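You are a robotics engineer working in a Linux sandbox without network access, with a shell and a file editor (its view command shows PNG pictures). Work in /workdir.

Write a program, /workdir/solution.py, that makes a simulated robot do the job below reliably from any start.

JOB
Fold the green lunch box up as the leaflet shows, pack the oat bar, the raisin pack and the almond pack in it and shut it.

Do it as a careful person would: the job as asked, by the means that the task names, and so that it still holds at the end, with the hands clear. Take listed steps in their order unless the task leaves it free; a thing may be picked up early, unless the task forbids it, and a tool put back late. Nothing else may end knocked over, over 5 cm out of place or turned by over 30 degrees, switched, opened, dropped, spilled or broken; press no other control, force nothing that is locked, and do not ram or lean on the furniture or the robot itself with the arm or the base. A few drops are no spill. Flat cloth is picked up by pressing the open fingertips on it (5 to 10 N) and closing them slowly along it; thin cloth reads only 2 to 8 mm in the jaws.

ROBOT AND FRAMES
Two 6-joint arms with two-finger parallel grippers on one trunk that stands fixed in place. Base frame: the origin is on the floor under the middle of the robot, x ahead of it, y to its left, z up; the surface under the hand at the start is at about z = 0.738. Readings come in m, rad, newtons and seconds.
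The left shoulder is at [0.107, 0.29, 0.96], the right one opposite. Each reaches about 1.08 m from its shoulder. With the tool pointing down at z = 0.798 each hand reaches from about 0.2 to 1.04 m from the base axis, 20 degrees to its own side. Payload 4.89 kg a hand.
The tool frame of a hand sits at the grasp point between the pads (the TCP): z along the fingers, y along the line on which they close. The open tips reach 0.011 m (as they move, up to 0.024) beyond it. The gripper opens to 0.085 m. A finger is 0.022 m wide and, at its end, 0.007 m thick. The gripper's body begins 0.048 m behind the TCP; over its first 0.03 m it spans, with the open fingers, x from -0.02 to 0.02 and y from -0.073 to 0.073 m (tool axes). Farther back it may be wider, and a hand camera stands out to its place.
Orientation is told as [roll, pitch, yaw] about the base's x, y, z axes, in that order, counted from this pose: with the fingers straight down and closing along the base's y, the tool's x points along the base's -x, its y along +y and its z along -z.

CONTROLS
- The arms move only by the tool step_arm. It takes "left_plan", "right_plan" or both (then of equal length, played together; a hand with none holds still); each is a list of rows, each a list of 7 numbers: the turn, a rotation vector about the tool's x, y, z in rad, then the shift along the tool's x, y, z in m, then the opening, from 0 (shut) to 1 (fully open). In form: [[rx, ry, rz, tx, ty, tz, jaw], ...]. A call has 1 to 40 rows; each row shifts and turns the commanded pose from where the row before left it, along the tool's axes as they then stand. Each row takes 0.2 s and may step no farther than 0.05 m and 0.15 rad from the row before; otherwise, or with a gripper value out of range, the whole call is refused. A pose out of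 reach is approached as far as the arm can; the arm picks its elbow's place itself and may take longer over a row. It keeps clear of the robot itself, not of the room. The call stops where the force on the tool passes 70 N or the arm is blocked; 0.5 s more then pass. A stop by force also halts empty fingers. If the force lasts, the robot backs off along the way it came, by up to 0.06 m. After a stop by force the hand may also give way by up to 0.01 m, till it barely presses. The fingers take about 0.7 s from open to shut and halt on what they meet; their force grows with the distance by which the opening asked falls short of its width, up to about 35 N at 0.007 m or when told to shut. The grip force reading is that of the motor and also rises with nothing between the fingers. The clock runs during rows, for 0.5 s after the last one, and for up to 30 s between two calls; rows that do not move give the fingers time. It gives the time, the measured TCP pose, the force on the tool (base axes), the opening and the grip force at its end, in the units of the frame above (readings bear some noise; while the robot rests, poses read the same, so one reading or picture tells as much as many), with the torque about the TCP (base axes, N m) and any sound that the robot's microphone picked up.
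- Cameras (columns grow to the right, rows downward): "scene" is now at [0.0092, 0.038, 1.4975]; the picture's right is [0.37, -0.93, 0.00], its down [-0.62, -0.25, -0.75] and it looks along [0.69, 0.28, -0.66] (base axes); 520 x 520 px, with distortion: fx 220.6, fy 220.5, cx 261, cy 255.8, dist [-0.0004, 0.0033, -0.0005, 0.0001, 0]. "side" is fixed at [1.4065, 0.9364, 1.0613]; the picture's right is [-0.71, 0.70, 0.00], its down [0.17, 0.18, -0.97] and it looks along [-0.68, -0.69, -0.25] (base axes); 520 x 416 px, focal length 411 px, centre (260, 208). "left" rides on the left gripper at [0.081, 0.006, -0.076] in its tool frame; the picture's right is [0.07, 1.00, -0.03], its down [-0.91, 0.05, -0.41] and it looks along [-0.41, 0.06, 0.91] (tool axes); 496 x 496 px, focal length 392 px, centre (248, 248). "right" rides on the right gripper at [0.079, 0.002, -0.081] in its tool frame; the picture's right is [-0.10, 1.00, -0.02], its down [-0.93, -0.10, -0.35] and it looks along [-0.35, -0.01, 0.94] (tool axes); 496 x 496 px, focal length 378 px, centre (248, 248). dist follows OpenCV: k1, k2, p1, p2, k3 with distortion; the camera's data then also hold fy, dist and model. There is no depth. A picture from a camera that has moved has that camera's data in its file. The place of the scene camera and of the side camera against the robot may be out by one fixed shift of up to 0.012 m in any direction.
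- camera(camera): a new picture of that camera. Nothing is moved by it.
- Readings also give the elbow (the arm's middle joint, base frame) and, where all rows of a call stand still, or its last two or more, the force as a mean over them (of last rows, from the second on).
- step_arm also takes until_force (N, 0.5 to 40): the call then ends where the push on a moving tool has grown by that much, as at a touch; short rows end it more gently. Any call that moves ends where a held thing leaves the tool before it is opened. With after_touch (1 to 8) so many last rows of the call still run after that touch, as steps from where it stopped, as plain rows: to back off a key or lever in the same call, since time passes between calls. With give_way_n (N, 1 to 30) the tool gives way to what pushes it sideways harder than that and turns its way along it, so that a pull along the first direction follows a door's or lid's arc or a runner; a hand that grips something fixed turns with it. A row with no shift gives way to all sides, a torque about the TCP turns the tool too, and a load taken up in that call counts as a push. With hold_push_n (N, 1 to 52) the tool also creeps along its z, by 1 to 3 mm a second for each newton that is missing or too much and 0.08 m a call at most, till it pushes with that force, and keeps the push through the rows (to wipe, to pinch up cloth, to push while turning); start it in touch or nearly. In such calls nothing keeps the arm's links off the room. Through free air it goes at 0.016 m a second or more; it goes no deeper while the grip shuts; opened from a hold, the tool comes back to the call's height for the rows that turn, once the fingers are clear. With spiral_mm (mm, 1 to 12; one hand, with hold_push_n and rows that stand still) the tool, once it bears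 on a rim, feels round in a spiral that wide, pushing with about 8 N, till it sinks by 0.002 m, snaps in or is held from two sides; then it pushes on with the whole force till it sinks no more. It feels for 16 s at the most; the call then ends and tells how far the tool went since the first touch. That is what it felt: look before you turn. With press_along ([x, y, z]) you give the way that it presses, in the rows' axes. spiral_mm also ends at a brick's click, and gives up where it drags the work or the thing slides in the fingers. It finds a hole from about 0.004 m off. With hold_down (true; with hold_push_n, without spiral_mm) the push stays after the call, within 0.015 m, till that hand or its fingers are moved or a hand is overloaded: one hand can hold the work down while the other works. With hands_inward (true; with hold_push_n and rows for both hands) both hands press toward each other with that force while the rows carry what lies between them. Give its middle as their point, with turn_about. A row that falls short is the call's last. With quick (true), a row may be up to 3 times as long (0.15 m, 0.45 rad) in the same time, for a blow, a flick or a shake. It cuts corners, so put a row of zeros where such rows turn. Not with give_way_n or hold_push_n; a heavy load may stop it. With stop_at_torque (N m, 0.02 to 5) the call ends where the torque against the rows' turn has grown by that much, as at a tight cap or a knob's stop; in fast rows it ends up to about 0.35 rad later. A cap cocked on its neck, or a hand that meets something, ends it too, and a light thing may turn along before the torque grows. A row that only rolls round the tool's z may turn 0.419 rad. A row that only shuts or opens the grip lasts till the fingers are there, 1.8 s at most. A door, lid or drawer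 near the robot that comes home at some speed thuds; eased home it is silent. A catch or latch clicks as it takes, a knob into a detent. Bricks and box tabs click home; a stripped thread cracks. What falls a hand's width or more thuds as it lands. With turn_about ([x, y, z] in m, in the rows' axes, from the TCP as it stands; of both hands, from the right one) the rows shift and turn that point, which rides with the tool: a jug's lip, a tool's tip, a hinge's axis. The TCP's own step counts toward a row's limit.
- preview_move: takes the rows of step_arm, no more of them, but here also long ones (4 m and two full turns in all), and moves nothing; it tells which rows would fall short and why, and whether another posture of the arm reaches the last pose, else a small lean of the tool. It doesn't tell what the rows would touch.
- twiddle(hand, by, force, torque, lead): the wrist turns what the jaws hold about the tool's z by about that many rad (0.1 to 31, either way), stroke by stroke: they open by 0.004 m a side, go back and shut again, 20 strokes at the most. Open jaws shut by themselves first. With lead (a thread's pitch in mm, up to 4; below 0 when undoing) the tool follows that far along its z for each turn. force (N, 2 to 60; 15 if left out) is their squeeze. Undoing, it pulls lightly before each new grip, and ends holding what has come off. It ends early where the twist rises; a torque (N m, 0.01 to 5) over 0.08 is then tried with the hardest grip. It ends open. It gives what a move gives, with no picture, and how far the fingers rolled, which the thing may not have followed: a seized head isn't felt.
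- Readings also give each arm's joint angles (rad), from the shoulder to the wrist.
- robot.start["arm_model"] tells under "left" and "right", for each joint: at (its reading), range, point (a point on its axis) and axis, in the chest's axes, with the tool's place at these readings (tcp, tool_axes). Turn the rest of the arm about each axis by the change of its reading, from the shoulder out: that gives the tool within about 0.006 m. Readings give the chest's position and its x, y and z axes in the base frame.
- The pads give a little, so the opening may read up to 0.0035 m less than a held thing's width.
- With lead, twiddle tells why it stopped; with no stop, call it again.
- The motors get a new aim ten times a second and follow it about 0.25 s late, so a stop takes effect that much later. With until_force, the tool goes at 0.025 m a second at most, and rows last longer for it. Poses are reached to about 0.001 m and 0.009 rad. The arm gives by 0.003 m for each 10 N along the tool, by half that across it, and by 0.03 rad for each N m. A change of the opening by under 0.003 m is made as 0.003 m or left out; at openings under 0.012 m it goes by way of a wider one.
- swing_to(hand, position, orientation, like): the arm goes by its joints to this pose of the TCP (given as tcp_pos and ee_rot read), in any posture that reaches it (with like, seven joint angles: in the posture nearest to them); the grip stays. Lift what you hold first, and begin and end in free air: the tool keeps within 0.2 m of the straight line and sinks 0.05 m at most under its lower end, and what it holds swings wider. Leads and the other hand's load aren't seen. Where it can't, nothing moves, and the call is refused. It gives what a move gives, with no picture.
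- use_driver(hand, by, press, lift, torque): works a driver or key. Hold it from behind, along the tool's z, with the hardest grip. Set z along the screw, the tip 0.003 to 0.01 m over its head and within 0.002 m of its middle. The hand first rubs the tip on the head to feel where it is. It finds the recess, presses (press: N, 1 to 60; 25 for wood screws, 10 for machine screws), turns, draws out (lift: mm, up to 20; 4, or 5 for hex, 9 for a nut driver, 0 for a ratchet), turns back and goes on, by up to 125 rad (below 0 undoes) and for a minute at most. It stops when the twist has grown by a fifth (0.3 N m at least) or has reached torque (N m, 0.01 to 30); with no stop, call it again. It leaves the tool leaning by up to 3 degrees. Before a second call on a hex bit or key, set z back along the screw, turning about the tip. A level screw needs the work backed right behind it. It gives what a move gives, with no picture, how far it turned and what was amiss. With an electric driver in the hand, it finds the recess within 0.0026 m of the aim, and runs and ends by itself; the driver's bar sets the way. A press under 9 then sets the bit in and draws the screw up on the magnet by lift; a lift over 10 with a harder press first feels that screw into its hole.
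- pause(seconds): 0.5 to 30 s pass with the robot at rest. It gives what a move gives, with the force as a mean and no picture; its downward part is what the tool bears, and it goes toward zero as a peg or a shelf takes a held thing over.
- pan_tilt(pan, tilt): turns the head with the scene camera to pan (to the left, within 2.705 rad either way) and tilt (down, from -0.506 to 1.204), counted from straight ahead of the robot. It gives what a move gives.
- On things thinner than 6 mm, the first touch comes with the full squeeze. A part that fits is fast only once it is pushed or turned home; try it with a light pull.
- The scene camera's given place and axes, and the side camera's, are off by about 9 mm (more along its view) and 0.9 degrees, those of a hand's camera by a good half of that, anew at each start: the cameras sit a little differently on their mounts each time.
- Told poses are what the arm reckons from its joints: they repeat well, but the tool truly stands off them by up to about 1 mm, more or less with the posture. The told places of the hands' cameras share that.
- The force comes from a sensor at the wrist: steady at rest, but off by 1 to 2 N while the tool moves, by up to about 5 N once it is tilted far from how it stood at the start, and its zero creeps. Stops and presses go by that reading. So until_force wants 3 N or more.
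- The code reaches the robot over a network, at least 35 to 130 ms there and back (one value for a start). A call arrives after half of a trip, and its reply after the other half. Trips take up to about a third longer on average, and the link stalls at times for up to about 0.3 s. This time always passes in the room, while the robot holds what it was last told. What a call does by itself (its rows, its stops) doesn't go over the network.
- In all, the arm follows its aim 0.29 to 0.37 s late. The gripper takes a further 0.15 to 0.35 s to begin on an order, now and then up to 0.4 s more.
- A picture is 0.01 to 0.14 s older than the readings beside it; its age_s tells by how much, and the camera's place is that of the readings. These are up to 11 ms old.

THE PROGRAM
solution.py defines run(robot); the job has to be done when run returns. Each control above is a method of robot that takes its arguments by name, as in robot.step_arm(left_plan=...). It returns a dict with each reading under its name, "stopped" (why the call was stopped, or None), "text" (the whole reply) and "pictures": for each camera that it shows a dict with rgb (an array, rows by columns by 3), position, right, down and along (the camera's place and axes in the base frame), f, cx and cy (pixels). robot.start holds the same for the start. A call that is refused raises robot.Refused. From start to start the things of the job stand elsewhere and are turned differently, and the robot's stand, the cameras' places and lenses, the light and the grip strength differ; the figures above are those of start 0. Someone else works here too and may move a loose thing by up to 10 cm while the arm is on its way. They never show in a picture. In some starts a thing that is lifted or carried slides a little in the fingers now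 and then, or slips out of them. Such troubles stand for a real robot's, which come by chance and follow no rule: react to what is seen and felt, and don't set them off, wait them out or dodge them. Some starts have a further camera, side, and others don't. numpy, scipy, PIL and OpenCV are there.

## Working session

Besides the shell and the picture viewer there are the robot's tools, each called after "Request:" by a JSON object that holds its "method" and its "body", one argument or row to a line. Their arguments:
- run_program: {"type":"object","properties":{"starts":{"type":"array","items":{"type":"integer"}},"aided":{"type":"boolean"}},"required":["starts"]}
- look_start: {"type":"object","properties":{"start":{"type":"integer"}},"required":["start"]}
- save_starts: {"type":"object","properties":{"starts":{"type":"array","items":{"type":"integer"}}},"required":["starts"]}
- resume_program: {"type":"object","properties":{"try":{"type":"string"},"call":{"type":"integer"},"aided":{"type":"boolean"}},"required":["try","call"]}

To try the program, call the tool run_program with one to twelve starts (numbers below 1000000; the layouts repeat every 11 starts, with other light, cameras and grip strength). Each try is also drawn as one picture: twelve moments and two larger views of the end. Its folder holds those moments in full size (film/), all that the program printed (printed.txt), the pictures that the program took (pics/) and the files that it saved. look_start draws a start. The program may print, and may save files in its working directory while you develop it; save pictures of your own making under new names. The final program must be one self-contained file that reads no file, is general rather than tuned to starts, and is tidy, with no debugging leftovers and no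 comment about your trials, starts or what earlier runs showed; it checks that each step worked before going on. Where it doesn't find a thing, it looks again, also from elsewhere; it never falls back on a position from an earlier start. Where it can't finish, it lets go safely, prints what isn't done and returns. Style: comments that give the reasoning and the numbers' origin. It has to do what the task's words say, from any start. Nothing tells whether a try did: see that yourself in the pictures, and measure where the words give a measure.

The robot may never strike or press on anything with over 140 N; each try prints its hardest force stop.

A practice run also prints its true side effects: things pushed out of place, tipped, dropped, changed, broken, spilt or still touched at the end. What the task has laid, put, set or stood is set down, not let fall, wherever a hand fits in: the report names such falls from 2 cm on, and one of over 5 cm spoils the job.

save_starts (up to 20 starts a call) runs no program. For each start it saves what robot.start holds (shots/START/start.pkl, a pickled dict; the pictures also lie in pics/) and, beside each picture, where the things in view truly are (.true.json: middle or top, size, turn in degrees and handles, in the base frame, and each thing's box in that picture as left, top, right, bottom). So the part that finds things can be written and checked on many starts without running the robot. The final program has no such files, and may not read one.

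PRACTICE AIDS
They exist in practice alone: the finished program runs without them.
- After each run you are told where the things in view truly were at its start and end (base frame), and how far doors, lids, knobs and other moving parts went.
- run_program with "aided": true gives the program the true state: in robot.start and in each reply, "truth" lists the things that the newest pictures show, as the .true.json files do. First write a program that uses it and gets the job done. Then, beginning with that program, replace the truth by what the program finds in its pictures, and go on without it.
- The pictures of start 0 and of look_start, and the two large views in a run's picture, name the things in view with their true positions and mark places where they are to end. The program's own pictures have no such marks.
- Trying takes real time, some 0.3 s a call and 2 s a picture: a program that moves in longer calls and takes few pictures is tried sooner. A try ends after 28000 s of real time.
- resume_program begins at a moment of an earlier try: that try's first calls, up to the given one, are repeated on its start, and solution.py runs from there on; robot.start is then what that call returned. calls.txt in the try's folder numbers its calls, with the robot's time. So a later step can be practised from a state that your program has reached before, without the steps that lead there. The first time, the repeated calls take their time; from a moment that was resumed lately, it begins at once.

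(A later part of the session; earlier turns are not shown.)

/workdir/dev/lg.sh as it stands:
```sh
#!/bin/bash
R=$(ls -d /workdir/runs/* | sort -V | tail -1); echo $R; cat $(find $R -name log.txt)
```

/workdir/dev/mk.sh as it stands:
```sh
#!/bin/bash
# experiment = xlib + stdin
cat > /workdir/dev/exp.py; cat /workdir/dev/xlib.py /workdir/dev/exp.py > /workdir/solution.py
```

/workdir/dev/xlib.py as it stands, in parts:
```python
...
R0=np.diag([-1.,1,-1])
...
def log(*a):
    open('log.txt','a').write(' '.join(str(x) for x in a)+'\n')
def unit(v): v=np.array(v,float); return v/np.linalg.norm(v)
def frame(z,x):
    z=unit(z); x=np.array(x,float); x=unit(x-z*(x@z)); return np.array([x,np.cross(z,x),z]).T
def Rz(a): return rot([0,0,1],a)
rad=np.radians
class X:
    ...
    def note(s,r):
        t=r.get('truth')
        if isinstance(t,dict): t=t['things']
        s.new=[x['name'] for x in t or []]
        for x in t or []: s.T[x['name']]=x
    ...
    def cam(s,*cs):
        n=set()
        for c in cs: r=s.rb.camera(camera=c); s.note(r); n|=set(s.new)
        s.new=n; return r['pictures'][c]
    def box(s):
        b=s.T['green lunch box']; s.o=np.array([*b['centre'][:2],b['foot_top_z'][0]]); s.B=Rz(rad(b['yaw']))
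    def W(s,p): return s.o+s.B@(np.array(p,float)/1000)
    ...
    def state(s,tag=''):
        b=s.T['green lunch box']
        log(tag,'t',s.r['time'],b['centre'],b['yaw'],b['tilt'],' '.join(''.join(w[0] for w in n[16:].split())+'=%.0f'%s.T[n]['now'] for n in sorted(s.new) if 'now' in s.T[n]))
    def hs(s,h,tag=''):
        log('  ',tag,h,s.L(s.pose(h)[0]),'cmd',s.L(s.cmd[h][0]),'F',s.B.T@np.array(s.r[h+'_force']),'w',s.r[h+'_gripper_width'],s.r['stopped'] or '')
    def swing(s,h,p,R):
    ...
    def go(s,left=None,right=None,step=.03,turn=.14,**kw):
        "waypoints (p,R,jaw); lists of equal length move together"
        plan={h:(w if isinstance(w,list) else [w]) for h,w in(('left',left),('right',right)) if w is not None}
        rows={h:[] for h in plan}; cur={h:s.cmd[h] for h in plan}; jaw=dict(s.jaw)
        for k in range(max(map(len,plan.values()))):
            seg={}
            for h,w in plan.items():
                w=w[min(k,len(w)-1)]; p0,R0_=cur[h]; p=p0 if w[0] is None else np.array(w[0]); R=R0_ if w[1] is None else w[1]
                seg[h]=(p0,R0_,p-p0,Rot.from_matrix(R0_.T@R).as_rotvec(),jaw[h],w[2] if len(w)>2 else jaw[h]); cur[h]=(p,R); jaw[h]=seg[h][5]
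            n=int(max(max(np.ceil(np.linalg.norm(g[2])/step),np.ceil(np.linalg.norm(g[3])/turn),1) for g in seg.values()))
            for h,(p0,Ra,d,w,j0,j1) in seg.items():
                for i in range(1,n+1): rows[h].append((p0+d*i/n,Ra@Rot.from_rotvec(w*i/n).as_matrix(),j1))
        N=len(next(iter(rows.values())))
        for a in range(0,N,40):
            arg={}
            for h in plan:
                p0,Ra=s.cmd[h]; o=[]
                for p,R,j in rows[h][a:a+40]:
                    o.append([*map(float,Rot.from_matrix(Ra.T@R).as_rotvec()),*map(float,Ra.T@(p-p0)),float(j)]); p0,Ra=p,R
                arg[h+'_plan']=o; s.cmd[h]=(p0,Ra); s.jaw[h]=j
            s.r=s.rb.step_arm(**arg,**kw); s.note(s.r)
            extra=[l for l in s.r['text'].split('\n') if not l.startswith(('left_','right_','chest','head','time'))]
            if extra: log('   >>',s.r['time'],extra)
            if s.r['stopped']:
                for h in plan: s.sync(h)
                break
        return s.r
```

Request:
{"method": "run_program", "body": {
  "starts": [7],
  "aided": true
}}

```text
start 7: the program ran to its end; ended at 56 s after 35 calls; force stops 0; side effects: none; picture: runs/007_start7/film.png
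truly, at the start (base frame, m): green lunch box middle [0.779, 0.307, 0.749], turned -112.0 degrees; oat bar middle [1.02, 0.472, 0.756], turned 14.0 degrees; green lunch box inside top [0.783, 0.306, 0.75], turned -112.0 degrees; raisin pack middle [0.679, -0.116, 0.754], turned -180.0 degrees; almond pack middle [1.061, 0.389, 0.755], turned -12.0 degrees; green lunch box right inner wall middle [0.712, 0.141, 0.749], turned to -0.0 degrees (shut 90.0, open 0.0); green lunch box front wall middle [0.704, 0.338, 0.748], turned to -0.0 degrees (shut 90.0, open 0.0); green lunch box right wall top middle [0.723, 0.169, 0.749], turned to -0.0 degrees (shut 90.0, open 0.0); green lunch box right front ear middle [0.663, 0.234, 0.748], turned to 0.0 degrees (shut 90.0, open 0.0); green lunch box left front ear middle [0.747, 0.44, 0.748], turned to 0.0 degrees (shut 90.0, open 0.0); green lunch box right outer wall middle [0.735, 0.197, 0.749], turned to 0.0 degrees (shut 90.0, open 0.0); green lunch box right back ear middle [0.812, 0.174, 0.749], turned to -0.0 degrees (shut 90.0, open 0.0); green lunch box left outer wall middle [0.824, 0.417, 0.749], turned to 0.0 degrees (shut 90.0, open 0.0)
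truly, at the end (base frame, m): green lunch box middle [0.682, 0.199, 0.748], turned -97.0 degrees; oat bar middle [1.02, 0.472, 0.756], turned 14.0 degrees; green lunch box inside top [0.686, 0.199, 0.75], turned -97.0 degrees; raisin pack middle [0.679, -0.116, 0.754], turned -180.0 degrees; almond pack middle [1.061, 0.389, 0.755], turned -12.0 degrees; green lunch box back wall middle [0.763, 0.189, 0.748], turned to -0.0 degrees (shut 90.0, open 0.0); green lunch box front wall middle [0.601, 0.21, 0.749], turned to 0.0 degrees (shut 90.0, open 0.0); green lunch box right outer wall middle [0.666, 0.082, 0.749], turned to 0.0 degrees (shut 90.0, open 0.0); green lunch box left outer wall middle [0.697, 0.317, 0.749], turned to 0.0 degrees (shut 90.0, open 0.0); green lunch box right back ear middle [0.747, 0.079, 0.749], turned to 0.0 degrees (shut 90.0, open 0.0); green lunch box left back ear middle [0.776, 0.299, 0.749], turned to 0.0 degrees (shut 90.0, open 0.0); green lunch box right front ear middle [0.588, 0.1, 0.749], turned to 0.0 degrees (shut 90.0, open 0.0); green lunch box left front ear middle [0.617, 0.32, 0.749], turned to 0.0 degrees (shut 90.0, open 0.0); green lunch box right wall top middle [0.662, 0.051, 0.749], turned to 0.1 degrees (shut 90.0, open 0.0); green lunch box left wall top middle [0.701, 0.347, 0.749], turned to 0.0 degrees (shut 90.0, open 0.0); green lunch box lid middle [0.842, 0.178, 0.748], turned to 0.0 degrees (shut 90.0, open 0.0)
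truly, parts that move: green lunch box right inner wall turns from 90 (shut) to 0 (open) degrees: -0 at the start, -0 to -0 on the way, 0 at the end; green lunch box front wall turns from 90 (shut) to 0 (open) degrees: -0 at the start, -0 to -0 on the way, 0 at the end; green lunch box right wall top turns from 90 (shut) to 0 (open) degrees: -0 at the start, -0 to 0.1 on the way, 0.1 at the end; green lunch box right front ear turns from 90 (shut) to 0 (open) degrees: 0 at the start, 0 to 0 on the way, 0 at the end; green lunch box left front ear turns from 90 (shut) to 0 (open) degrees: 0 at the start, 0 to 0 on the way, 0 at the end; green lunch box right outer wall turns from 90 (shut) to 0 (open) degrees: 0 at the start, 0 to 0 on the way, 0 at the end; green lunch box right back ear turns from 90 (shut) to 0 (open) degrees: -0 at the start, -0 to -0 on the way, 0 at the end; green lunch box left outer wall turns from 90 (shut) to 0 (open) degrees: 0 at the start, 0 to 0 on the way, 0 at the end
```

```bash
cd /workdir; dev/lg.sh
```

```text
/workdir/runs/007_start7
 t 0.0 [0.779, 0.307, 0.749] -112.0 0 fw=-0 lfe=0 low=0 rbe=-0 rfe=0 riw=-0 row=0 rwt=-0
   >> 3.6 ["left joints allow a turn about the tool's z of: [2.618, -3.316]", "right joints allow a turn about the tool's z of: [3.142, -2.793]"]
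    left [ 0.1 20.1 59.6] cmd [ 0. 20. 60.] F [-0.2 -0.1 -0.1] w 0.0851 
dict_keys(['stopped', 'text', 'time', 'left_tcp_pos', 'left_ee_rot', 'left_force', 'left_moment', 'left_gripper_width', 'left_grasp_force', 'left_joint angles', 'left_elbow', 'right_tcp_pos', 'right_ee_rot', 'right_force', 'right_moment', 'right_gripper_width', 'right_grasp_force', 'right_joint angles', 'right_elbow', "left joints allow a turn about the tool's z of", "right joints allow a turn about the tool's z of", 'chest position', 'chest axes', 'head pan, tilt', 'truth', 'pictures'])
   >> 4.8 ["left joints allow a turn about the tool's z of: [2.618, -3.316]"]
    left [-0.2 20.1 19.8] cmd [ 0. 20. 20.] F [ 0.   0.2 -0.5] w 0.0851 
   >> 7.6 ["left joints allow a turn about the tool's z of: [2.618, -3.316]", "stopped in row 11 (left hand): the force on the tool changed by as much as was asked; the commanded pose now lies on the row's line, as far along as the tool got"]
    left [-0.4 20.1 14. ] cmd [-0.4 20.1 14. ] F [-0.   0.1  0.3] w 0.0851 stopped in row 11 (left hand): the force on the tool changed by as much as was asked; the commanded pose now lies on the row's line, as far along as the tool got
   >> 9.0 ["left joints allow a turn about the tool's z of: [2.618, -3.316]"]
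   still left [-0.4 20.1 14. ] cmd [-0.4 20.1 14. ] F [-0.1 -0.   0.4] w 0.0851 
   >> 10.3 ["left joints allow a turn about the tool's z of: [2.618, -3.316]"]
   still left [-0.4 20.1 14. ] cmd [-0.4 20.1 14. ] F [ 0.2 -0.2 -0.3] w 0.0851 
   >> 11.7 ["left joints allow a turn about the tool's z of: [2.618, -3.316]"]
   still left [-0.4 20.1 14. ] cmd [-0.4 20.1 14. ] F [ 0.2 -0.   0.2] w 0.0851 
   >> 13.1 ["left joints allow a turn about the tool's z of: [2.618, -3.316]"]
   down left [-0.4 20.2 13.9] cmd [-0.4 20.1 13.5] F [-0.1 -0.2  1.9] w 0.0851 
   >> 14.5 ["left joints allow a turn about the tool's z of: [2.618, -3.316]"]
   down left [-0.4 20.2 13.9] cmd [-0.4 20.1 13. ] F [-0.3 -0.   1.9] w 0.0851 
   >> 15.9 ["left joints allow a turn about the tool's z of: [2.618, -3.316]"]
   down left [-0.4 20.1 13.8] cmd [-0.4 20.1 12.5] F [ 0.3 -0.6  4.4] w 0.0851 
   >> 21.2 ["left joints allow a turn about the tool's z of: [3.316, -2.793]"]
    left [218.3 -39.8  13.4] cmd [218.  -40.3  12.5] F [-1.5  0.8  4.5] w 0.0857 
dragged t 21.2 [0.682, 0.2, 0.748] -98.0 0 bw=-0 fw=0 lfe=0 low=0 l=0 rbe=0 rfe=0 riw=0 rlw=0 row=-0 rwt=0
   >> 22.4 ["left joints allow a turn about the tool's z of: [3.316, -2.793]"]
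 t 22.4 [0.682, 0.199, 0.749] -97.0 0 bw=-0 fw=0 lfe=0 low=0 l=0 rbe=0 rfe=0 riw=0 rlw=0 row=-0 rwt=0
scene t 22.4 [0.682, 0.199, 0.749] -97.0 0 bw=-0 fw=0 lfe=0 low=0 l=0 rbe=0 rfe=0 riw=0 rlw=0 row=-0 rwt=0
side t 22.4 [0.682, 0.199, 0.749] -97.0 0 bw=-0 fw=0 lfe=0 low=0 l=0 rbe=0 rfe=0 riw=0 rlw=0 row=-0 rwt=0
left t 22.4 [0.682, 0.199, 0.749] -97.0 0 bw=-0 fw=0 lfe=0 low=0 l=0 rbe=0 rfe=0 riw=0 rlw=0 row=-0 rwt=0
   >> 24.4 ["left joints allow a turn about the tool's z of: [2.967, -2.967]"]
    left [ 0.2 -0.4 31.4] cmd [ 0.  0. 32.] F [ 0.6  0.1 -0.5] w 0.0 
 t 24.4 [0.682, 0.199, 0.749] -97.0 0 bw=-0 fw=0 lbe=0 lfe=0 low=0 lwt=0 l=0 rbe=0 rfe=0 row=-0 rwt=0
   >> 26.7 ["left joints allow a turn about the tool's z of: [2.967, -2.967]", "stopped in row 9 (left hand): the force on the tool changed by as much as was asked; the commanded pose now lies on the row's line, as far along as the tool got"]
    left [ 0.3  0.1 27. ] cmd [ 0.3  0.1 27. ] F [ 0.3 -0.5  0.2] w 0.0 stopped in row 9 (left hand): the force on the tool changed by as much as was asked; the commanded pose now lies on the row's line, as far along as the tool got
   >> 28.1 ["left joints allow a turn about the tool's z of: [2.967, -2.967]"]
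   down left [ 0.3  0.1 26.9] cmd [ 0.3  0.1 26.5] F [ 0.3 -0.6  2.3] w 0.0 
   >> 29.5 ["left joints allow a turn about the tool's z of: [2.967, -2.967]"]
   down left [ 0.3  0.1 26.9] cmd [ 0.3  0.1 26. ] F [ 0.1 -0.6  2.4] w 0.0 
   >> 30.9 ["left joints allow a turn about the tool's z of: [2.967, -2.967]"]
   down left [ 0.3  0.1 26.8] cmd [ 0.3  0.1 25.5] F [-0.  -1.3  4.6] w 0.0 
   >> 32.2 ["left joints allow a turn about the tool's z of: [2.967, -2.967]"]
   down left [ 0.3  0.1 26.8] cmd [ 0.3  0.1 25. ] F [ 0.3 -1.6  4.6] w 0.0 
   >> 34.8 ["left joints allow a turn about the tool's z of: [3.316, -2.618]"]
   >> 37.0 ["left joints allow a turn about the tool's z of: [3.316, -2.618]", "stopped in row 8 (left hand): the force on the tool changed by as much as was asked; the commanded pose now lies on the row's line, as far along as the tool got"]
    left [ 169.9 -100.9   24. ] cmd [ 169.9 -100.9   24. ] F [ 0.3 -0.4 -0.1] w 0.0 stopped in row 8 (left hand): the force on the tool changed by as much as was asked; the commanded pose now lies on the row's line, as far along as the tool got
   >> 38.4 ["left joints allow a turn about the tool's z of: [3.316, -2.618]"]
   down left [ 169.9 -100.9   24. ] cmd [ 169.9 -100.9   23.5] F [ 0.1 -0.7 -0.5] w 0.0 
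   >> 39.8 ["left joints allow a turn about the tool's z of: [3.316, -2.618]"]
   down left [ 169.9 -100.9   24. ] cmd [ 169.9 -100.9   23. ] F [ 0.1 -1.   2. ] w 0.0 
   >> 41.2 ["left joints allow a turn about the tool's z of: [3.316, -2.618]"]
   down left [ 169.9 -100.9   24. ] cmd [ 169.9 -100.9   22.5] F [-0.3 -1.1  2. ] w 0.0 
   >> 42.6 ["left joints allow a turn about the tool's z of: [3.316, -2.618]"]
   down left [ 169.8 -100.8   24. ] cmd [ 169.9 -100.9   22. ] F [-0.4 -1.7  4.2] w 0.0 
   >> 44.0 ["left joints allow a turn about the tool's z of: [3.316, -2.618]"]
   up left [ 169.8 -100.8   24. ] cmd [ 169.9 -100.9   22.5] F [-0.5 -1.8  4.6] w 0.0 
   >> 45.3 ["left joints allow a turn about the tool's z of: [3.316, -2.618]"]
   up left [ 169.9 -100.9   24. ] cmd [ 169.9 -100.9   23. ] F [-0.2 -1.2  2.3] w 0.0 
   >> 46.7 ["left joints allow a turn about the tool's z of: [3.316, -2.618]"]
   up left [ 169.9 -100.9   24. ] cmd [ 169.9 -100.9   23.5] F [-0.2 -0.8  2. ] w 0.0 
   >> 48.1 ["left joints allow a turn about the tool's z of: [3.316, -2.618]"]
   up left [ 169.9 -100.9   24. ] cmd [ 169.9 -100.9   24. ] F [-0.1 -0.3 -0.3] w 0.0 
   >> 49.5 ["left joints allow a turn about the tool's z of: [3.316, -2.618]"]
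   up left [ 169.9 -100.9   24. ] cmd [ 169.9 -100.9   24.5] F [ 0.1 -0.7 -0.6] w 0.0 
   >> 50.9 ["left joints allow a turn about the tool's z of: [3.316, -2.618]"]
   up left [ 169.9 -100.7   24.9] cmd [ 169.9 -100.9   25. ] F [-0.  -0.5 -0.6] w 0.0 
   >> 52.3 ["left joints allow a turn about the tool's z of: [3.316, -2.618]"]
   up left [ 170.  -100.8   24.8] cmd [ 169.9 -100.9   25.5] F [ 0.4 -0.5 -0.7] w 0.0 
   >> 53.6 ["left joints allow a turn about the tool's z of: [3.316, -2.618]"]
   up left [ 169.9 -100.6   25.9] cmd [ 169.9 -100.9   26. ] F [ 0.  -0.2 -1.1] w 0.0 
   >> 56.0 ["left joints allow a turn about the tool's z of: [2.967, -2.967]"]
```

```bash
cd /workdir; sed -i "s/if not l.startswith(('left_','right_','chest','head','time'))\]/if not l.startswith(('left_','right_','chest','head','time','left joints','right joints'))]; extra=[l[:90] for l in extra]/; s/,s.r\['stopped'\] or '')/)/" dev/xlib.py
dev/mk.sh <<'E'
def run(robot):
    x=X(robot); x.box(); x.state()
    D=x.B@frame([0,0,-1],[0,-1,0])
    x.go(right=([0.45,-0.35,1.0],R0,0),left=(x.W([0,20,60]),D,1))
    x.go(left=(x.W([0,20,20]),D))
    d=unit([-.17,-.15,0])*.02
    for z in (13,12,10,7,4):
        p=x.cmd['left'][0].copy(); p[2]=x.W([0,0,z])[2]
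        x.go(left=(p,D),step=.003)
        for k in range(2):
            x.go(left=(x.cmd['left'][0]+d,D),step=.004 if k else .02); x.box(); x.hs('left',z); x.state()
E
```

```text
(no output)
```

Request:
{"method": "run_program", "body": {
  "starts": [7],
  "aided": true
}}

```text
start 7: the program ran to its end; ended at 26 s after 17 calls; force stops 0; side effects: lunch box is still touched; picture: runs/008_start7/film.png
truly, at the start (base frame, m): green lunch box middle [0.779, 0.307, 0.749], turned -112.0 degrees; oat bar middle [1.02, 0.472, 0.756], turned 14.0 degrees; green lunch box inside top [0.783, 0.306, 0.75], turned -112.0 degrees; raisin pack middle [0.679, -0.116, 0.754], turned -180.0 degrees; almond pack middle [1.061, 0.389, 0.755], turned -12.0 degrees; green lunch box right inner wall middle [0.712, 0.141, 0.749], turned to -0.0 degrees (shut 90.0, open 0.0); green lunch box front wall middle [0.704, 0.338, 0.748], turned to -0.0 degrees (shut 90.0, open 0.0); green lunch box right wall top middle [0.723, 0.169, 0.749], turned to -0.0 degrees (shut 90.0, open 0.0); green lunch box right front ear middle [0.663, 0.234, 0.748], turned to 0.0 degrees (shut 90.0, open 0.0); green lunch box left front ear middle [0.747, 0.44, 0.748], turned to 0.0 degrees (shut 90.0, open 0.0); green lunch box right outer wall middle [0.735, 0.197, 0.749], turned to 0.0 degrees (shut 90.0, open 0.0); green lunch box right back ear middle [0.812, 0.174, 0.749], turned to -0.0 degrees (shut 90.0, open 0.0); green lunch box left outer wall middle [0.824, 0.417, 0.749], turned to 0.0 degrees (shut 90.0, open 0.0)
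truly, at the end (base frame, m): green lunch box middle [0.663, 0.21, 0.748], turned -110.0 degrees; oat bar middle [1.02, 0.472, 0.756], turned 14.0 degrees; green lunch box inside top [0.666, 0.208, 0.75], turned -110.0 degrees; raisin pack middle [0.679, -0.116, 0.754], turned -180.0 degrees; almond pack middle [1.061, 0.389, 0.755], turned -12.0 degrees; green lunch box right outer wall middle [0.621, 0.099, 0.749], turned to 0.1 degrees (shut 90.0, open 0.0); green lunch box back wall middle [0.739, 0.181, 0.749], turned to 0.0 degrees (shut 90.0, open 0.0); green lunch box front wall middle [0.586, 0.238, 0.749], turned to 0.0 degrees (shut 90.0, open 0.0); green lunch box right back ear middle [0.699, 0.078, 0.749], turned to 0.0 degrees (shut 90.0, open 0.0); green lunch box right wall top middle [0.61, 0.07, 0.749], turned to 0.0 degrees (shut 90.0, open 0.0); green lunch box right front ear middle [0.549, 0.134, 0.749], turned to 0.0 degrees (shut 90.0, open 0.0); green lunch box right inner wall middle [0.6, 0.041, 0.749], turned to 0.0 degrees (shut 90.0, open 0.0); green lunch box left outer wall middle [0.704, 0.321, 0.749], turned to 0.0 degrees (shut 90.0, open 0.0); green lunch box lid middle [0.814, 0.153, 0.749], turned to 0.0 degrees (shut 90.0, open 0.0); green lunch box right lid wing middle [0.78, 0.06, 0.749], turned to 0.0 degrees (shut 90.0, open 0.0); green lunch box left back ear middle [0.776, 0.286, 0.749], turned to 0.1 degrees (shut 90.0, open 0.0)
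truly, parts that move: green lunch box right inner wall turns from 90 (shut) to 0 (open) degrees: -0 at the start, -0 to -0 on the way, 0 at the end; green lunch box front wall turns from 90 (shut) to 0 (open) degrees: -0 at the start, -0 to -0 on the way, 0 at the end; green lunch box right wall top turns from 90 (shut) to 0 (open) degrees: -0 at the start, -0 to -0 on the way, 0 at the end; green lunch box right front ear turns from 90 (shut) to 0 (open) degrees: 0 at the start, 0 to 0 on the way, 0 at the end; green lunch box left front ear turns from 90 (shut) to 0 (open) degrees: 0 at the start, 0 to 0 on the way, 0 at the end; green lunch box right outer wall turns from 90 (shut) to 0 (open) degrees: 0 at the start, 0 to 0.1 on the way, 0.1 at the end; green lunch box right back ear turns from 90 (shut) to 0 (open) degrees: -0 at the start, -0 to -0 on the way, 0 at the end; green lunch box left outer wall turns from 90 (shut) to 0 (open) degrees: 0 at the start, 0 to 0 on the way, 0 at the end
```

```bash
cd /workdir; dev/lg.sh | cut -c1-90
```

```text
/workdir/runs/008_start7
 t 0.0 [0.779, 0.307, 0.749] -112.0 0 fw=-0 lfe=0 low=0 rbe=-0 rfe=0 riw=-0 row=0 rwt=-0
   13 left [10.5 14.5 13.8] cmd [11.  14.7 13. ] F [-0.6  0.2  2.3] w 0.0851
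 t 7.1 [0.773, 0.302, 0.748] -112.0 0 bw=-0 fw=0 lbe=0 lfe=0 low=0 lwt=0 l=0 rbe=0 rfe=0 r
   13 left [16.5 12.1 13.8] cmd [16.8 11.7 13. ] F [-1.2  0.7  2.1] w 0.0851
 t 8.9 [0.763, 0.293, 0.748] -112.0 0 bw=-0 fw=0 lbe=0 lfe=0 low=0 l=0 rbe=0 rfe=0 riw=-0 
   12 left [24.1  8.3 13.5] cmd [24.   7.7 12. ] F [-1.6  1.   3.3] w 0.0857
 t 10.9 [0.754, 0.285, 0.748] -111.0 0 bw=0 fw=0 lbe=0 lfe=0 low=0 l=0 rbe=0 rfe=0 riw=0 r
   12 left [26.   7.8 13.7] cmd [26.5  7.5 12. ] F [-1.2  0.8  5. ] w 0.0857
 t 12.8 [0.74, 0.274, 0.748] -111.0 0 bw=0 fw=0 lbe=0 lfe=0 low=0 l=0 rbe=0 rfe=0 riw=0 ro
   10 left [30.7  6.2 13.3] cmd [31.9  5.3 10. ] F [-2.3  2.2  7.1] w 0.0861
 t 15.0 [0.729, 0.265, 0.748] -111.0 0 bw=-0 fw=0 lbe=0 lfe=0 low=0 l=-0 rbe=0 rfe=0 riw=0
   10 left [33.3  5.4 13.1] cmd [33.4  4.8 10. ] F [-1.4  1.3  6.5] w 0.0861
 t 17.0 [0.715, 0.253, 0.748] -111.0 0 bw=-0 fw=0 lbe=0 lfe=0 low=0 l=0 rbe=0 rfe=0 riw=0 
   7 left [35.9  4.9 12.9] cmd [37.1  4.1  7. ] F [-3.9  2.3 10.1] w 0.0864
 t 19.3 [0.702, 0.243, 0.748] -111.0 0 bw=0 fw=0 lbe=0 low=0 l=-0 rbe=0 rfe=0 riw=0 rlw=0 
   7 left [38.1  4.6 12.6] cmd [39.9  3.1  7. ] F [-4.2  2.5 12.2] w 0.0868
 t 21.3 [0.689, 0.232, 0.748] -111.0 0 bw=0 fw=0 lbe=0 low=0 l=-0 rbe=0 rfe=0 riw=0 rlw=0 
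   4 left [40.5  3.2 12.4] cmd [43.1  1.1  4. ] F [-5.1  2.6 17.6] w 0.0868
 t 23.7 [0.677, 0.221, 0.748] -111.0 0 bw=0 fw=0 lbe=0 low=0 l=0 rbe=0 rfe=0 riw=0 rlw=0 r
   4 left [43.4  2.5 12.4] cmd [45.5  0.2  4. ] F [-6.9  3.7 16. ] w 0.0868
 t 25.7 [0.663, 0.21, 0.748] -110.0 0 bw=0 fw=0 lbe=0 low=0 l=0 rbe=0 rfe=0 riw=0 rlw=0 ro
```

```bash
cd /workdir
cat >> dev/xlib.py <<'E'
def drag(x,goal,yaw):
    x.box(); D=x.B@frame([0,0,-1],[0,-1,0])
    x.go(right=([0.45,-0.35,1.0],R0,0),left=(x.W([0,20,60]),D,1))
    for it in range(3):
        x.box(); D=x.B@frame([0,0,-1],[0,-1,0]); B2=Rz(rad(yaw))
        x.go(left=(x.W([0,20,20]),D)); x.go(left=(x.W([0,20,7]),D),step=.005)
        x.go(left=(np.r_[goal,x.cmd['left'][0][2]]+B2@[0,.02,0],B2@x.B.T@D),step=.02,turn=.06)
        x.go(left=(x.cmd['left'][0]+[0,0,.03],None))
    x.box(); x.state('dragged')
def tip(x,p,z,xd,off=(0,0),jaw=0):
    R=x.B@frame(z,xd)
    return (x.W(p)-R@np.array([off[0],off[1],24])/1000,R,jaw)
def lean(az,deg):
    "tool z when the hand leans toward azimuth az by deg"
    return -np.array([np.sin(rad(deg))*np.cos(rad(az)),np.sin(rad(deg))*np.sin(rad(az)),np.cos(rad(deg))])
E
dev/mk.sh <<'E'
def run(robot):
    x=X(robot); drag(x,[.6,.12],-90)
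    zr=lean(60,35); xr=[1,0,0]
    zl=lean(-90,5); xl=[-1,0,0]
    # tool y for left
    sy=np.sign(frame(zl,xl)[1,1]); off=(0,7*sy)
    x.go(left=[tip(x,[-50,-120,60],zl,xl,off)],right=[tip(x,[60,20,80],zr,xr)])
    x.go(left=tip(x,[-50,-115,8],zl,xl,off),right=tip(x,[60,20,15],zr,xr))
    x.go(left=tip(x,[-50,-115,1.2],zl,xl,off),right=tip(x,[60,20,2],zr,xr),step=.003); x.hs('left'); x.hs('right')
    for y in (-111,-110,-109,-108,-107):
        x.go(left=[tip(x,[-50,y,1.2],zl,xl,off)]*3); x.hs('left',y)
    r=53
    for a in (2,4,8,12,20,30,40):
        x.go(left=[tip(x,[-50,-54-r*np.cos(rad(a)),1.3+r*np.sin(rad(a))],zl,xl,off)]*3,step=.003); x.hs('left',a); x.state(a)
    x.cam('left','scene')
    zl=lean(-90,40); r=45
    def P(a): return tip(x,[-50,-54-r*np.cos(rad(a))-1.5*np.sin(rad(a)),1.3+r*np.sin(rad(a))-1.5*np.cos(rad(a))],zl,xl,off)
    for A in (45,70,90,110,130):
        x.go(left=[P(a) for a in np.linspace(25,A,8)]+[P(A)]*2); x.hs('left',A); x.state(A)
        x.go(left=[P(a) for a in np.linspace(A,15,8)]); x.hs('left','back'); x.state('back')
    x.r=robot.pause(seconds=10); x.note(x.r); x.state('wait')
E
```

```text
(no output)
```

Request:
{"method": "run_program", "body": {
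  "starts": [7],
  "aided": true
}}

```text
start 7: the program ran to its end; ended at 84 s after 41 calls; force stops 0; side effects: lunch box is still touched; picture: runs/009_start7/film.png
truly, at the start (base frame, m): green lunch box middle [0.779, 0.307, 0.749], turned -112.0 degrees; oat bar middle [1.02, 0.472, 0.756], turned 14.0 degrees; green lunch box inside top [0.783, 0.306, 0.75], turned -112.0 degrees; raisin pack middle [0.679, -0.116, 0.754], turned -180.0 degrees; almond pack middle [1.061, 0.389, 0.755], turned -12.0 degrees; green lunch box right inner wall middle [0.712, 0.141, 0.749], turned to -0.0 degrees (shut 90.0, open 0.0); green lunch box front wall middle [0.704, 0.338, 0.748], turned to -0.0 degrees (shut 90.0, open 0.0); green lunch box right wall top middle [0.723, 0.169, 0.749], turned to -0.0 degrees (shut 90.0, open 0.0); green lunch box right front ear middle [0.663, 0.234, 0.748], turned to 0.0 degrees (shut 90.0, open 0.0); green lunch box left front ear middle [0.747, 0.44, 0.748], turned to 0.0 degrees (shut 90.0, open 0.0); green lunch box right outer wall middle [0.735, 0.197, 0.749], turned to 0.0 degrees (shut 90.0, open 0.0); green lunch box right back ear middle [0.812, 0.174, 0.749], turned to -0.0 degrees (shut 90.0, open 0.0); green lunch box left outer wall middle [0.824, 0.417, 0.749], turned to 0.0 degrees (shut 90.0, open 0.0)
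truly, at the end (base frame, m): green lunch box middle [0.601, 0.123, 0.748], turned -90.0 degrees; oat bar middle [1.02, 0.472, 0.756], turned 14.0 degrees; green lunch box inside top [0.605, 0.123, 0.75], turned -90.0 degrees; raisin pack middle [0.679, -0.116, 0.754], turned -180.0 degrees; almond pack middle [1.061, 0.389, 0.755], turned -12.0 degrees; green lunch box right outer wall middle [0.601, 0.005, 0.749], turned to 0.0 degrees (shut 90.0, open 0.0); green lunch box front wall middle [0.52, 0.124, 0.749], turned to -0.0 degrees (shut 90.0, open 0.0); green lunch box right back ear middle [0.681, 0.012, 0.749], turned to 0.1 degrees (shut 90.0, open 0.0); green lunch box left front ear middle [0.521, 0.235, 0.749], turned to 0.0 degrees (shut 90.0, open 0.0); green lunch box back wall middle [0.683, 0.123, 0.748], turned to 0.0 degrees (shut 90.0, open 0.0); green lunch box right wall top middle [0.601, -0.026, 0.749], turned to -0.0 degrees (shut 90.0, open 0.0); green lunch box right inner wall middle [0.601, -0.056, 0.749], turned to -0.0 degrees (shut 90.0, open 0.0); green lunch box right front ear middle [0.521, 0.013, 0.749], turned to 0.1 degrees (shut 90.0, open 0.0); green lunch box right lid wing middle [0.763, 0.023, 0.749], turned to 0.0 degrees (shut 90.0, open 0.0); green lunch box left outer wall middle [0.602, 0.242, 0.749], turned to 0.0 degrees (shut 90.0, open 0.0); green lunch box lid middle [0.763, 0.123, 0.748], turned to -0.0 degrees (shut 90.0, open 0.0)
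truly, parts that move: green lunch box right inner wall turns from 90 (shut) to 0 (open) degrees: -0 at the start, -0 to -0 on the way, -0 at the end; green lunch box front wall turns from 90 (shut) to 0 (open) degrees: -0 at the start, -0 to 0.1 on the way, -0 at the end; green lunch box right wall top turns from 90 (shut) to 0 (open) degrees: -0 at the start, -0 to -0 on the way, -0 at the end; green lunch box right front ear turns from 90 (shut) to 0 (open) degrees: 0 at the start, 0 to 0.1 on the way, 0.1 at the end; green lunch box left front ear turns from 90 (shut) to 0 (open) degrees: 0 at the start, 0 to 0.1 on the way, 0 at the end; green lunch box right outer wall turns from 90 (shut) to 0 (open) degrees: 0 at the start, 0 to 0 on the way, 0 at the end; green lunch box right back ear turns from 90 (shut) to 0 (open) degrees: -0 at the start, -0 to 0.1 on the way, 0.1 at the end; green lunch box left outer wall turns from 90 (shut) to 0 (open) degrees: 0 at the start, 0 to 0 on the way, 0 at the end
```

```bash
cd /workdir; dev/lg.sh | cut -c1-90
```

```text
/workdir/runs/009_start7
dragged t 20.4 [0.601, 0.123, 0.749] -90.0 0 bw=-0 fw=0 lbe=0 lfe=0 low=0 lwt=-0 l=0 rbe=0
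    left [ -49.9 -123.8   24.9] cmd [ -50.  -124.1   24.5] F [ 0.3 -0.3 -0.4] w 0.0
    right [66.9 32.6 25.9] cmd [66.9 31.9 21.7] F [ 0.6 -4.4 10.2] w 0.0
   -111 left [ -49.5 -119.8   24.9] cmd [ -50.  -120.1   24.5] F [ 0.4 -0.3 -0.8] w 0.0
   -110 left [ -49.5 -119.8   24.9] cmd [ -50.  -119.1   24.5] F [ 0.5 -0.6 -0.6] w 0.0
   -109 left [ -50.1 -118.4   24.1] cmd [ -50.  -118.1   24.5] F [ 0.4 -0.3 -0.9] w 0.0
   -108 left [ -49.9 -116.9   24.5] cmd [ -50.  -117.1   24.5] F [ 0.3 -0.5 -1. ] w 0.0
   -107 left [ -50.1 -116.2   25. ] cmd [ -50.  -116.1   24.5] F [ 0.3 -1.   0.6] w 0.0
   2 left [ -50.  -116.1   25.9] cmd [ -50.  -116.    26.4] F [ 0.7 -0.  -0.4] w 0.0
2 t 36.1 [0.601, 0.123, 0.748] -90.0 0 bw=0 fw=-0 lfe=0 low=0 l=-0 rbe=0 rfe=0 riw=-0 rlw=
   4 left [ -49.9 -115.5   28.4] cmd [ -50.  -115.9   28.3] F [-0.  -0.1 -0.6] w 0.0
4 t 37.5 [0.601, 0.123, 0.748] -90.0 0 bw=0 fw=-0 lfe=0 low=0 l=-0 rbe=0 rfe=0 riw=-0 rlw=
   8 left [ -49.8 -115.8   31.6] cmd [ -50.  -115.5   32. ] F [ 0.7  0.3 -0.7] w 0.0
8 t 39.1 [0.601, 0.123, 0.748] -90.0 0 bw=0 fw=-0 lfe=0 low=0 l=-0 rbe=0 rfe=0 riw=-0 rlw=
   12 left [ -49.8 -115.2   35.4] cmd [ -50.  -114.9   35.6] F [ 0.4 -0.6 -0.8] w 0.0
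12 t 40.7 [0.601, 0.123, 0.748] -90.0 0 bw=0 fw=-0 lfe=0 low=0 l=-0 rbe=0 rfe=0 riw=-0 rlw
   20 left [ -49.6 -112.3   42.7] cmd [ -50.  -112.9   42.7] F [ 0.5 -0.3 -1.1] w 0.0
20 t 42.5 [0.601, 0.123, 0.748] -90.0 0 bw=0 fw=-0 lfe=0 low=0 l=-0 rbe=0 rfe=0 riw=-0 rlw
   30 left [ -49.7 -108.4   51. ] cmd [ -50.  -109.    51.1] F [ 0.4 -0.2 -0.6] w 0.0
30 t 44.4 [0.601, 0.123, 0.748] -90.0 0 bw=0 fw=-0 lfe=0 low=0 l=-0 rbe=0 rfe=0 riw=-0 rlw
   40 left [ -49.7 -103.5   58.9] cmd [ -50.  -103.7   58.7] F [-0.3 -0.4 -1.2] w 0.0
40 t 46.4 [0.601, 0.123, 0.748] -90.0 0 bw=0 fw=-0 lfe=0 low=0 l=-0 rbe=0 rfe=0 riw=-0 rlw
   45 left [ -49.6 -107.8   46.4] cmd [ -50.  -107.7   45.9] F [ 1.  -0.4 -1.9] w 0.0
45 t 50.3 [0.601, 0.123, 0.748] -90.0 0 bw=0 fw=-0 lfe=0 low=0 l=-0 rbe=0 rfe=0 riw=-0 rlw
   back left [ -50.2 -118.3   25.5] cmd [ -50.  -118.6   25.4] F [ 0.5 -0.5 -1.4] w 0.0
back t 52.7 [0.601, 0.123, 0.748] -90.0 0 bw=0 fw=-0 lfe=0 low=0 l=-0 rbe=0 rfe=0 riw=-0 r
   70 left [-49.9 -91.3  57.1] cmd [-50.  -91.6  57. ] F [ 1.  -0.8 -2.1] w 0.0
70 t 55.5 [0.601, 0.123, 0.748] -90.0 0 bw=0 fw=-0 lfe=0 low=0 lwt=-0 rbe=0 rfe=0 riw=-0 r
   back left [ -50.1 -118.5   25.5] cmd [ -50.  -118.6   25.4] F [ 2.1 -0.2 -1.3] w 0.0
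back t 57.8 [0.601, 0.123, 0.748] -90.0 0 bw=0 fw=-0 lfe=0 low=0 l=-0 rbe=0 rfe=0 riw=-0 r
   90 left [-50.4 -75.8  60.3] cmd [-50.  -76.3  60.2] F [ 0.7 -0.8 -1.4] w 0.0
90 t 60.6 [0.601, 0.123, 0.748] -90.0 0 bw=0 fw=-0 lfe=0 low=0 lwt=-0 rbe=0 rfe=0 riw=-0 r
   back left [ -49.8 -117.9   25.3] cmd [ -50.  -118.6   25.4] F [ 0.8 -0.3 -1.7] w 0.0
back t 63.0 [0.601, 0.123, 0.748] -90.0 0 bw=0 fw=-0 lfe=0 low=0 l=-0 rbe=0 rfe=0 riw=-0 r
   110 left [-50.1 -60.1  58.1] cmd [-50.  -60.8  58. ] F [ 0.9 -1.2 -1.6] w 0.0
110 t 65.8 [0.601, 0.123, 0.748] -90.0 0 bw=0 fw=-0 lfe=0 low=0 lwt=-0 rbe=0 rfe=0 riw=-0 
   back left [ -50.2 -118.2   25.5] cmd [ -50.  -118.6   25.4] F [ 0.9 -1.  -1.2] w 0.0
back t 68.1 [0.601, 0.123, 0.748] -90.0 0 bw=0 fw=-0 lfe=0 low=0 l=-0 rbe=0 rfe=0 riw=-0 r
   130 left [-49.9 -46.6  50.1] cmd [-50.  -47.   50.6] F [ 1.  -0.4 -2. ] w 0.0
130 t 70.9 [0.601, 0.123, 0.748] -90.0 0 bw=0 fw=-0 lfe=0 low=0 lwt=-0 rbe=0 rfe=0 riw=-0 
   back left [ -50.3 -118.3   24.8] cmd [ -50.  -118.6   25.4] F [ 1.3 -0.2 -1.4] w 0.0
back t 73.3 [0.601, 0.123, 0.748] -90.0 0 bw=0 fw=-0 lfe=0 low=0 l=-0 rbe=0 rfe=0 riw=-0 r
wait t 83.9 [0.601, 0.123, 0.748] -90.0 0 bw=0 fw=-0 lfe=0 low=0 l=-0 rbe=0 rfe=0 riw=-0 r
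```

```bash
cd /workdir; sed -n 12,16p runs/009_start7/calls.txt; dev/mk.sh <<'E'
def run(robot):
    x=X(robot); x.box()
    zr=lean(60,35); xr=[1,0,0]
    x.go(left=tip(x,[-50,-120,60],[0,0,-1],[-1,0,0]),right=[tip(x,[60,20,80],zr,xr)])
    x.go(right=tip(x,[60,20,15],zr,xr)); x.go(right=tip(x,[60,20,0],zr,xr),step=.003)
    for name,ln,xl,off,jaw,dz in[('outer0',0,[-1,0,0],(0,7),0,0),('side0',0,[0,-1,0],(-11,0),0,0),('side2',2,[0,-1,0],(-11,0),0,0),('pad',5,[-1,0,0],(0,-42.5),1,13)]:
        zl=lean(-90,ln)
        def P(y,z):
            p,R,j=tip(x,[-50,y,z],zl,xl,off,jaw); return p+R[:,2]*dz/1000,R,j
        z0=.5+(ln>0)*.6
        x.go(left=[P(-120,30)]*4+[P(-115,8)]); x.go(left=[P(-115,z0)]*3,step=.003); x.hs('left',name)
        for y in (-109,-108,-107,-106,-105):
            x.go(left=[P(y,z0)]*3); x.hs('left',y)
        r=51
        for a in (3,6,12,25):
            x.go(left=[P(-54-r*np.cos(rad(a)),z0+r*np.sin(rad(a)))]*3,step=.003); x.hs('left',a); log(x.T['green lunch box front wall']['now'])
        x.go(left=P(-125,25)); x.state(); x.box()
    x.go(right=tip(x,[60,20,100],zr,xr),left=tip(x,[-50,0,80],[0,0,-1],[-1,0,0],jaw=.2))
    x.go(right=tip(x,[-10,0,60],lean(0,60),[0,0,1],jaw=1)); x.cam('right')
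    x.go(left=tip(x,[-50,0,80],[0,0,-1],[0,-1,0],jaw=0));x.cam('right')
E
```

```text
12 19.2 s step_arm
13 20.4 s step_arm
14 24.4 s step_arm
15 25.8 s step_arm
16 27.8 s step_arm
```

Request:
{"method": "resume_program", "body": {
  "try": "009_start7",
  "call": 13,
  "aided": true
}}

```text
start 7: the program ran to its end; ended at 114 s after 56 calls; force stops 0; side effects: none; picture: runs/010_start7/film.png
truly, at the start (base frame, m): green lunch box middle [0.779, 0.307, 0.749], turned -112.0 degrees; oat bar middle [1.02, 0.472, 0.756], turned 14.0 degrees; green lunch box inside top [0.783, 0.306, 0.75], turned -112.0 degrees; raisin pack middle [0.679, -0.116, 0.754], turned -180.0 degrees; almond pack middle [1.061, 0.389, 0.755], turned -12.0 degrees; green lunch box right inner wall middle [0.712, 0.141, 0.749], turned to -0.0 degrees (shut 90.0, open 0.0); green lunch box front wall middle [0.704, 0.338, 0.748], turned to -0.0 degrees (shut 90.0, open 0.0); green lunch box right wall top middle [0.723, 0.169, 0.749], turned to -0.0 degrees (shut 90.0, open 0.0); green lunch box right front ear middle [0.663, 0.234, 0.748], turned to 0.0 degrees (shut 90.0, open 0.0); green lunch box left front ear middle [0.747, 0.44, 0.748], turned to 0.0 degrees (shut 90.0, open 0.0); green lunch box right outer wall middle [0.735, 0.197, 0.749], turned to 0.0 degrees (shut 90.0, open 0.0); green lunch box right back ear middle [0.812, 0.174, 0.749], turned to -0.0 degrees (shut 90.0, open 0.0); green lunch box left outer wall middle [0.824, 0.417, 0.749], turned to 0.0 degrees (shut 90.0, open 0.0)
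truly, at the end (base frame, m): green lunch box middle [0.609, 0.124, 0.749], turned -95.0 degrees; oat bar middle [1.02, 0.472, 0.756], turned 14.0 degrees; green lunch box inside top [0.613, 0.124, 0.75], turned -95.0 degrees; raisin pack middle [0.679, -0.116, 0.754], turned -180.0 degrees; almond pack middle [1.061, 0.389, 0.755], turned -12.0 degrees; green lunch box front wall middle [0.529, 0.132, 0.749], turned to 1.2 degrees (shut 90.0, open 0.0); green lunch box back wall middle [0.691, 0.117, 0.748], turned to 0.0 degrees (shut 90.0, open 0.0); green lunch box left outer wall middle [0.621, 0.242, 0.749], turned to 0.0 degrees (shut 90.0, open 0.0); green lunch box right outer wall middle [0.598, 0.007, 0.749], turned to 0.0 degrees (shut 90.0, open 0.0); green lunch box left wall top middle [0.624, 0.273, 0.749], turned to -0.0 degrees (shut 90.0, open 0.0); green lunch box left back ear middle [0.7, 0.227, 0.749], turned to 0.1 degrees (shut 90.0, open 0.0); green lunch box left front ear middle [0.54, 0.243, 0.749], turned to 0.0 degrees (shut 90.0, open 0.0); green lunch box right front ear middle [0.519, 0.022, 0.749], turned to 0.1 degrees (shut 90.0, open 0.0); green lunch box right back ear middle [0.679, 0.006, 0.749], turned to 0.1 degrees (shut 90.0, open 0.0); green lunch box right wall top middle [0.595, -0.024, 0.749], turned to -0.0 degrees (shut 90.0, open 0.0); green lunch box left inner wall middle [0.626, 0.303, 0.749], turned to -0.0 degrees (shut 90.0, open 0.0)
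truly, parts that move: green lunch box right inner wall turns from 90 (shut) to 0 (open) degrees: -0 at the start, -0 to -0 on the way, -0 at the end; green lunch box front wall turns from 90 (shut) to 0 (open) degrees: -0 at the start, -0 to 2.8 on the way, 1.2 at the end; green lunch box right wall top turns from 90 (shut) to 0 (open) degrees: -0 at the start, -0 to -0 on the way, -0 at the end; green lunch box right front ear turns from 90 (shut) to 0 (open) degrees: 0 at the start, 0 to 0.1 on the way, 0.1 at the end; green lunch box left front ear turns from 90 (shut) to 0 (open) degrees: 0 at the start, 0 to 0.1 on the way, 0 at the end; green lunch box right outer wall turns from 90 (shut) to 0 (open) degrees: 0 at the start, 0 to 0 on the way, 0 at the end; green lunch box right back ear turns from 90 (shut) to 0 (open) degrees: -0 at the start, -0 to 0.1 on the way, 0.1 at the end; green lunch box left outer wall turns from 90 (shut) to 0 (open) degrees: 0 at the start, 0 to 0 on the way, 0 at the end
```

```bash
cd /workdir; dev/lg.sh | cut -c1-90
```

```text
/workdir/runs/010_start7
   outer0 left [ -50.9 -121.9   23.9] cmd [ -50.  -122.    24.5] F [0.4 0.2 0.1] w 0.0
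   -109 left [ -50.6 -115.8   24.4] cmd [ -50.  -116.    24.5] F [ 0.4  0.1 -0.5] w 0.0
   -108 left [ -51.3 -114.5   24.7] cmd [ -50.  -115.    24.5] F [-0.2 -0.5 -0.5] w 0.0
   -107 left [ -51.  -113.8   25.3] cmd [ -50.  -114.    24.5] F [ 0.1 -0.   1.6] w 0.0
   -106 left [ -50.9 -113.4   25.2] cmd [ -50.  -113.    24.5] F [-0.  -1.4  2.9] w 0.0
   -105 left [ -51.  -112.1   26.4] cmd [ -50.  -112.    24.5] F [-0.1 -2.7  4.9] w 0.0
   3 left [ -51.1 -111.5   27.3] cmd [ -50.  -111.9   27.2] F [0.4 0.4 0. ] w 0.0
-0.0
   6 left [ -50.8 -111.6   29.4] cmd [ -50.  -111.7   29.8] F [ 0.8  0.3 -0.1] w 0.0
-0.0
   12 left [ -50.8 -110.7   35.4] cmd [ -50.  -110.9   35.1] F [-0.  -0.3 -0.5] w 0.0
-0.0
   25 left [ -50.7 -106.8   45.8] cmd [ -50.  -107.2   46.1] F [ 0.   0.1 -0.1] w 0.0
-0.0
 t 46.2 [0.601, 0.123, 0.748] -90.0 0 bw=0 fw=-0 lfe=0 low=0 l=-0 rbe=0 rfe=0 riw=-0 rlw=0
   side0 left [ -50.7 -125.5   23.9] cmd [ -50.  -126.    24.5] F [ 0.2  0.3 -0.5] w 0.0
   -109 left [ -51.4 -119.5   24.1] cmd [ -50.  -120.    24.5] F [ 0.1 -0.1 -0.3] w 0.0
   -108 left [ -51.5 -119.    24.2] cmd [ -50.  -119.    24.5] F [-0.3 -2.  -0.3] w 0.0
   -107 left [ -51.  -118.2   24.3] cmd [ -50.  -118.    24.5] F [-1.  -2.5 -0.2] w 0.0
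   -106 left [ -51.  -116.8   24. ] cmd [ -50.  -117.    24.5] F [-0.3 -2.4 -0.7] w 0.0
   -105 left [ -51.5 -115.9   24.4] cmd [ -50.  -116.    24.5] F [-0.4 -2.7 -0.1] w 0.0
   3 left [ -51.3 -115.3   26.4] cmd [ -50.  -115.9   27.2] F [ 0.1 -1.9 -1.1] w 0.0
1.2
   6 left [ -51.3 -115.4   29.7] cmd [ -50.  -115.7   29.8] F [ 0.3 -0.1 -0.8] w 0.0
1.3
   12 left [ -51.2 -113.9   35. ] cmd [ -50.  -114.9   35.1] F [ 0.6 -0.6 -0.8] w 0.0
1.3
   25 left [ -51.4 -110.9   45.8] cmd [ -50.  -111.2   46.1] F [ 0.2 -0.  -0.2] w 0.0
1.3
 t 66.2 [0.604, 0.124, 0.748] -92.0 0 bw=0 fw=1 lfe=0 low=0 l=-0 rbe=0 rfe=0 riw=-0 rlw=0 
   side2 left [ -51.  -125.9   24.2] cmd [ -50.  -126.8   24.7] F [0.1 0.2 0. ] w 0.0
   -109 left [ -51.  -120.7   24.2] cmd [ -50.  -120.8   24.7] F [ 0.7 -0.6 -0.4] w 0.0
   -108 left [ -51.2 -120.3   24.2] cmd [ -50.  -119.8   24.7] F [-0.5 -2.3 -0.6] w 0.0
   -107 left [ -51.7 -119.    24.1] cmd [ -50.  -118.8   24.7] F [-0.9 -2.8 -0.2] w 0.0
   -106 left [ -51.4 -118.    23.8] cmd [ -50.  -117.8   24.7] F [-1.9 -3.6  0.1] w 0.0
   -105 left [ -51.7 -117.    23.8] cmd [ -50.  -116.8   24.7] F [-1.8 -3.8 -0.2] w 0.0
   3 left [ -50.8 -116.6   26.8] cmd [ -50.  -116.8   27.4] F [-0.5 -2.1 -0.1] w 0.0
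1.8
   6 left [ -50.8 -116.    29.2] cmd [ -50.  -116.6   30. ] F [ 0.1  0.2 -0.3] w 0.0
1.2
   12 left [ -50.7 -115.2   34.5] cmd [ -50.  -115.7   35.3] F [ 0.6  0.2 -0.5] w 0.0
1.2
   25 left [ -50.5 -111.8   46.4] cmd [ -50.  -112.1   46.3] F [ 0.3  0.1 -0.5] w 0.0
1.2
 t 84.2 [0.607, 0.124, 0.748] -94.0 0 bw=0 fw=1 lfe=0 low=0 l=-0 rbe=0 rfe=0 riw=-0 rlw=0 
   pad left [-50.7 -73.5  15.2] cmd [-50.  -73.6  15.8] F [ 0.4  0.1 -0.1] w 0.0847
   -109 left [-51.1 -67.5  15.3] cmd [-50.  -67.6  15.8] F [ 0.5 -0.5 -0.9] w 0.0847
   -108 left [-51.3 -67.   15.2] cmd [-50.  -66.6  15.8] F [-0.4 -2.  -1.3] w 0.0851
   -107 left [-50.9 -65.6  15. ] cmd [-50.  -65.6  15.8] F [-0.5 -2.8 -0.8] w 0.0851
   -106 left [-51.5 -64.8  15.1] cmd [-50.  -64.6  15.8] F [-1.5 -3.6 -0.6] w 0.0851
   -105 left [-51.2 -63.9  15.1] cmd [-50.  -63.6  15.8] F [-1.7 -4.3 -1. ] w 0.0851
   3 left [-51.5 -63.3  17.9] cmd [-50.  -63.6  18.4] F [-0.5 -2.6 -2. ] w 0.0851
2.8
   6 left [-50.3 -62.4  21.1] cmd [-50.  -63.3  21.1] F [-0.5  0.4 -1.2] w 0.0847
1.2
   12 left [-50.3 -61.5  25.8] cmd [-50.  -62.5  26.4] F [ 0.5 -0.3 -1.2] w 0.0847
1.2
   25 left [-50.4 -57.8  36.6] cmd [-50.  -58.8  37.3] F [ 0.   0.  -1.3] w 0.0847
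1.2
 t 104.2 [0.61, 0.125, 0.748] -95.0 0 bw=0 fw=1 lfe=0 low=0 lwt=-0 rbe=0 rfe=0 riw=-0 rlw=
```

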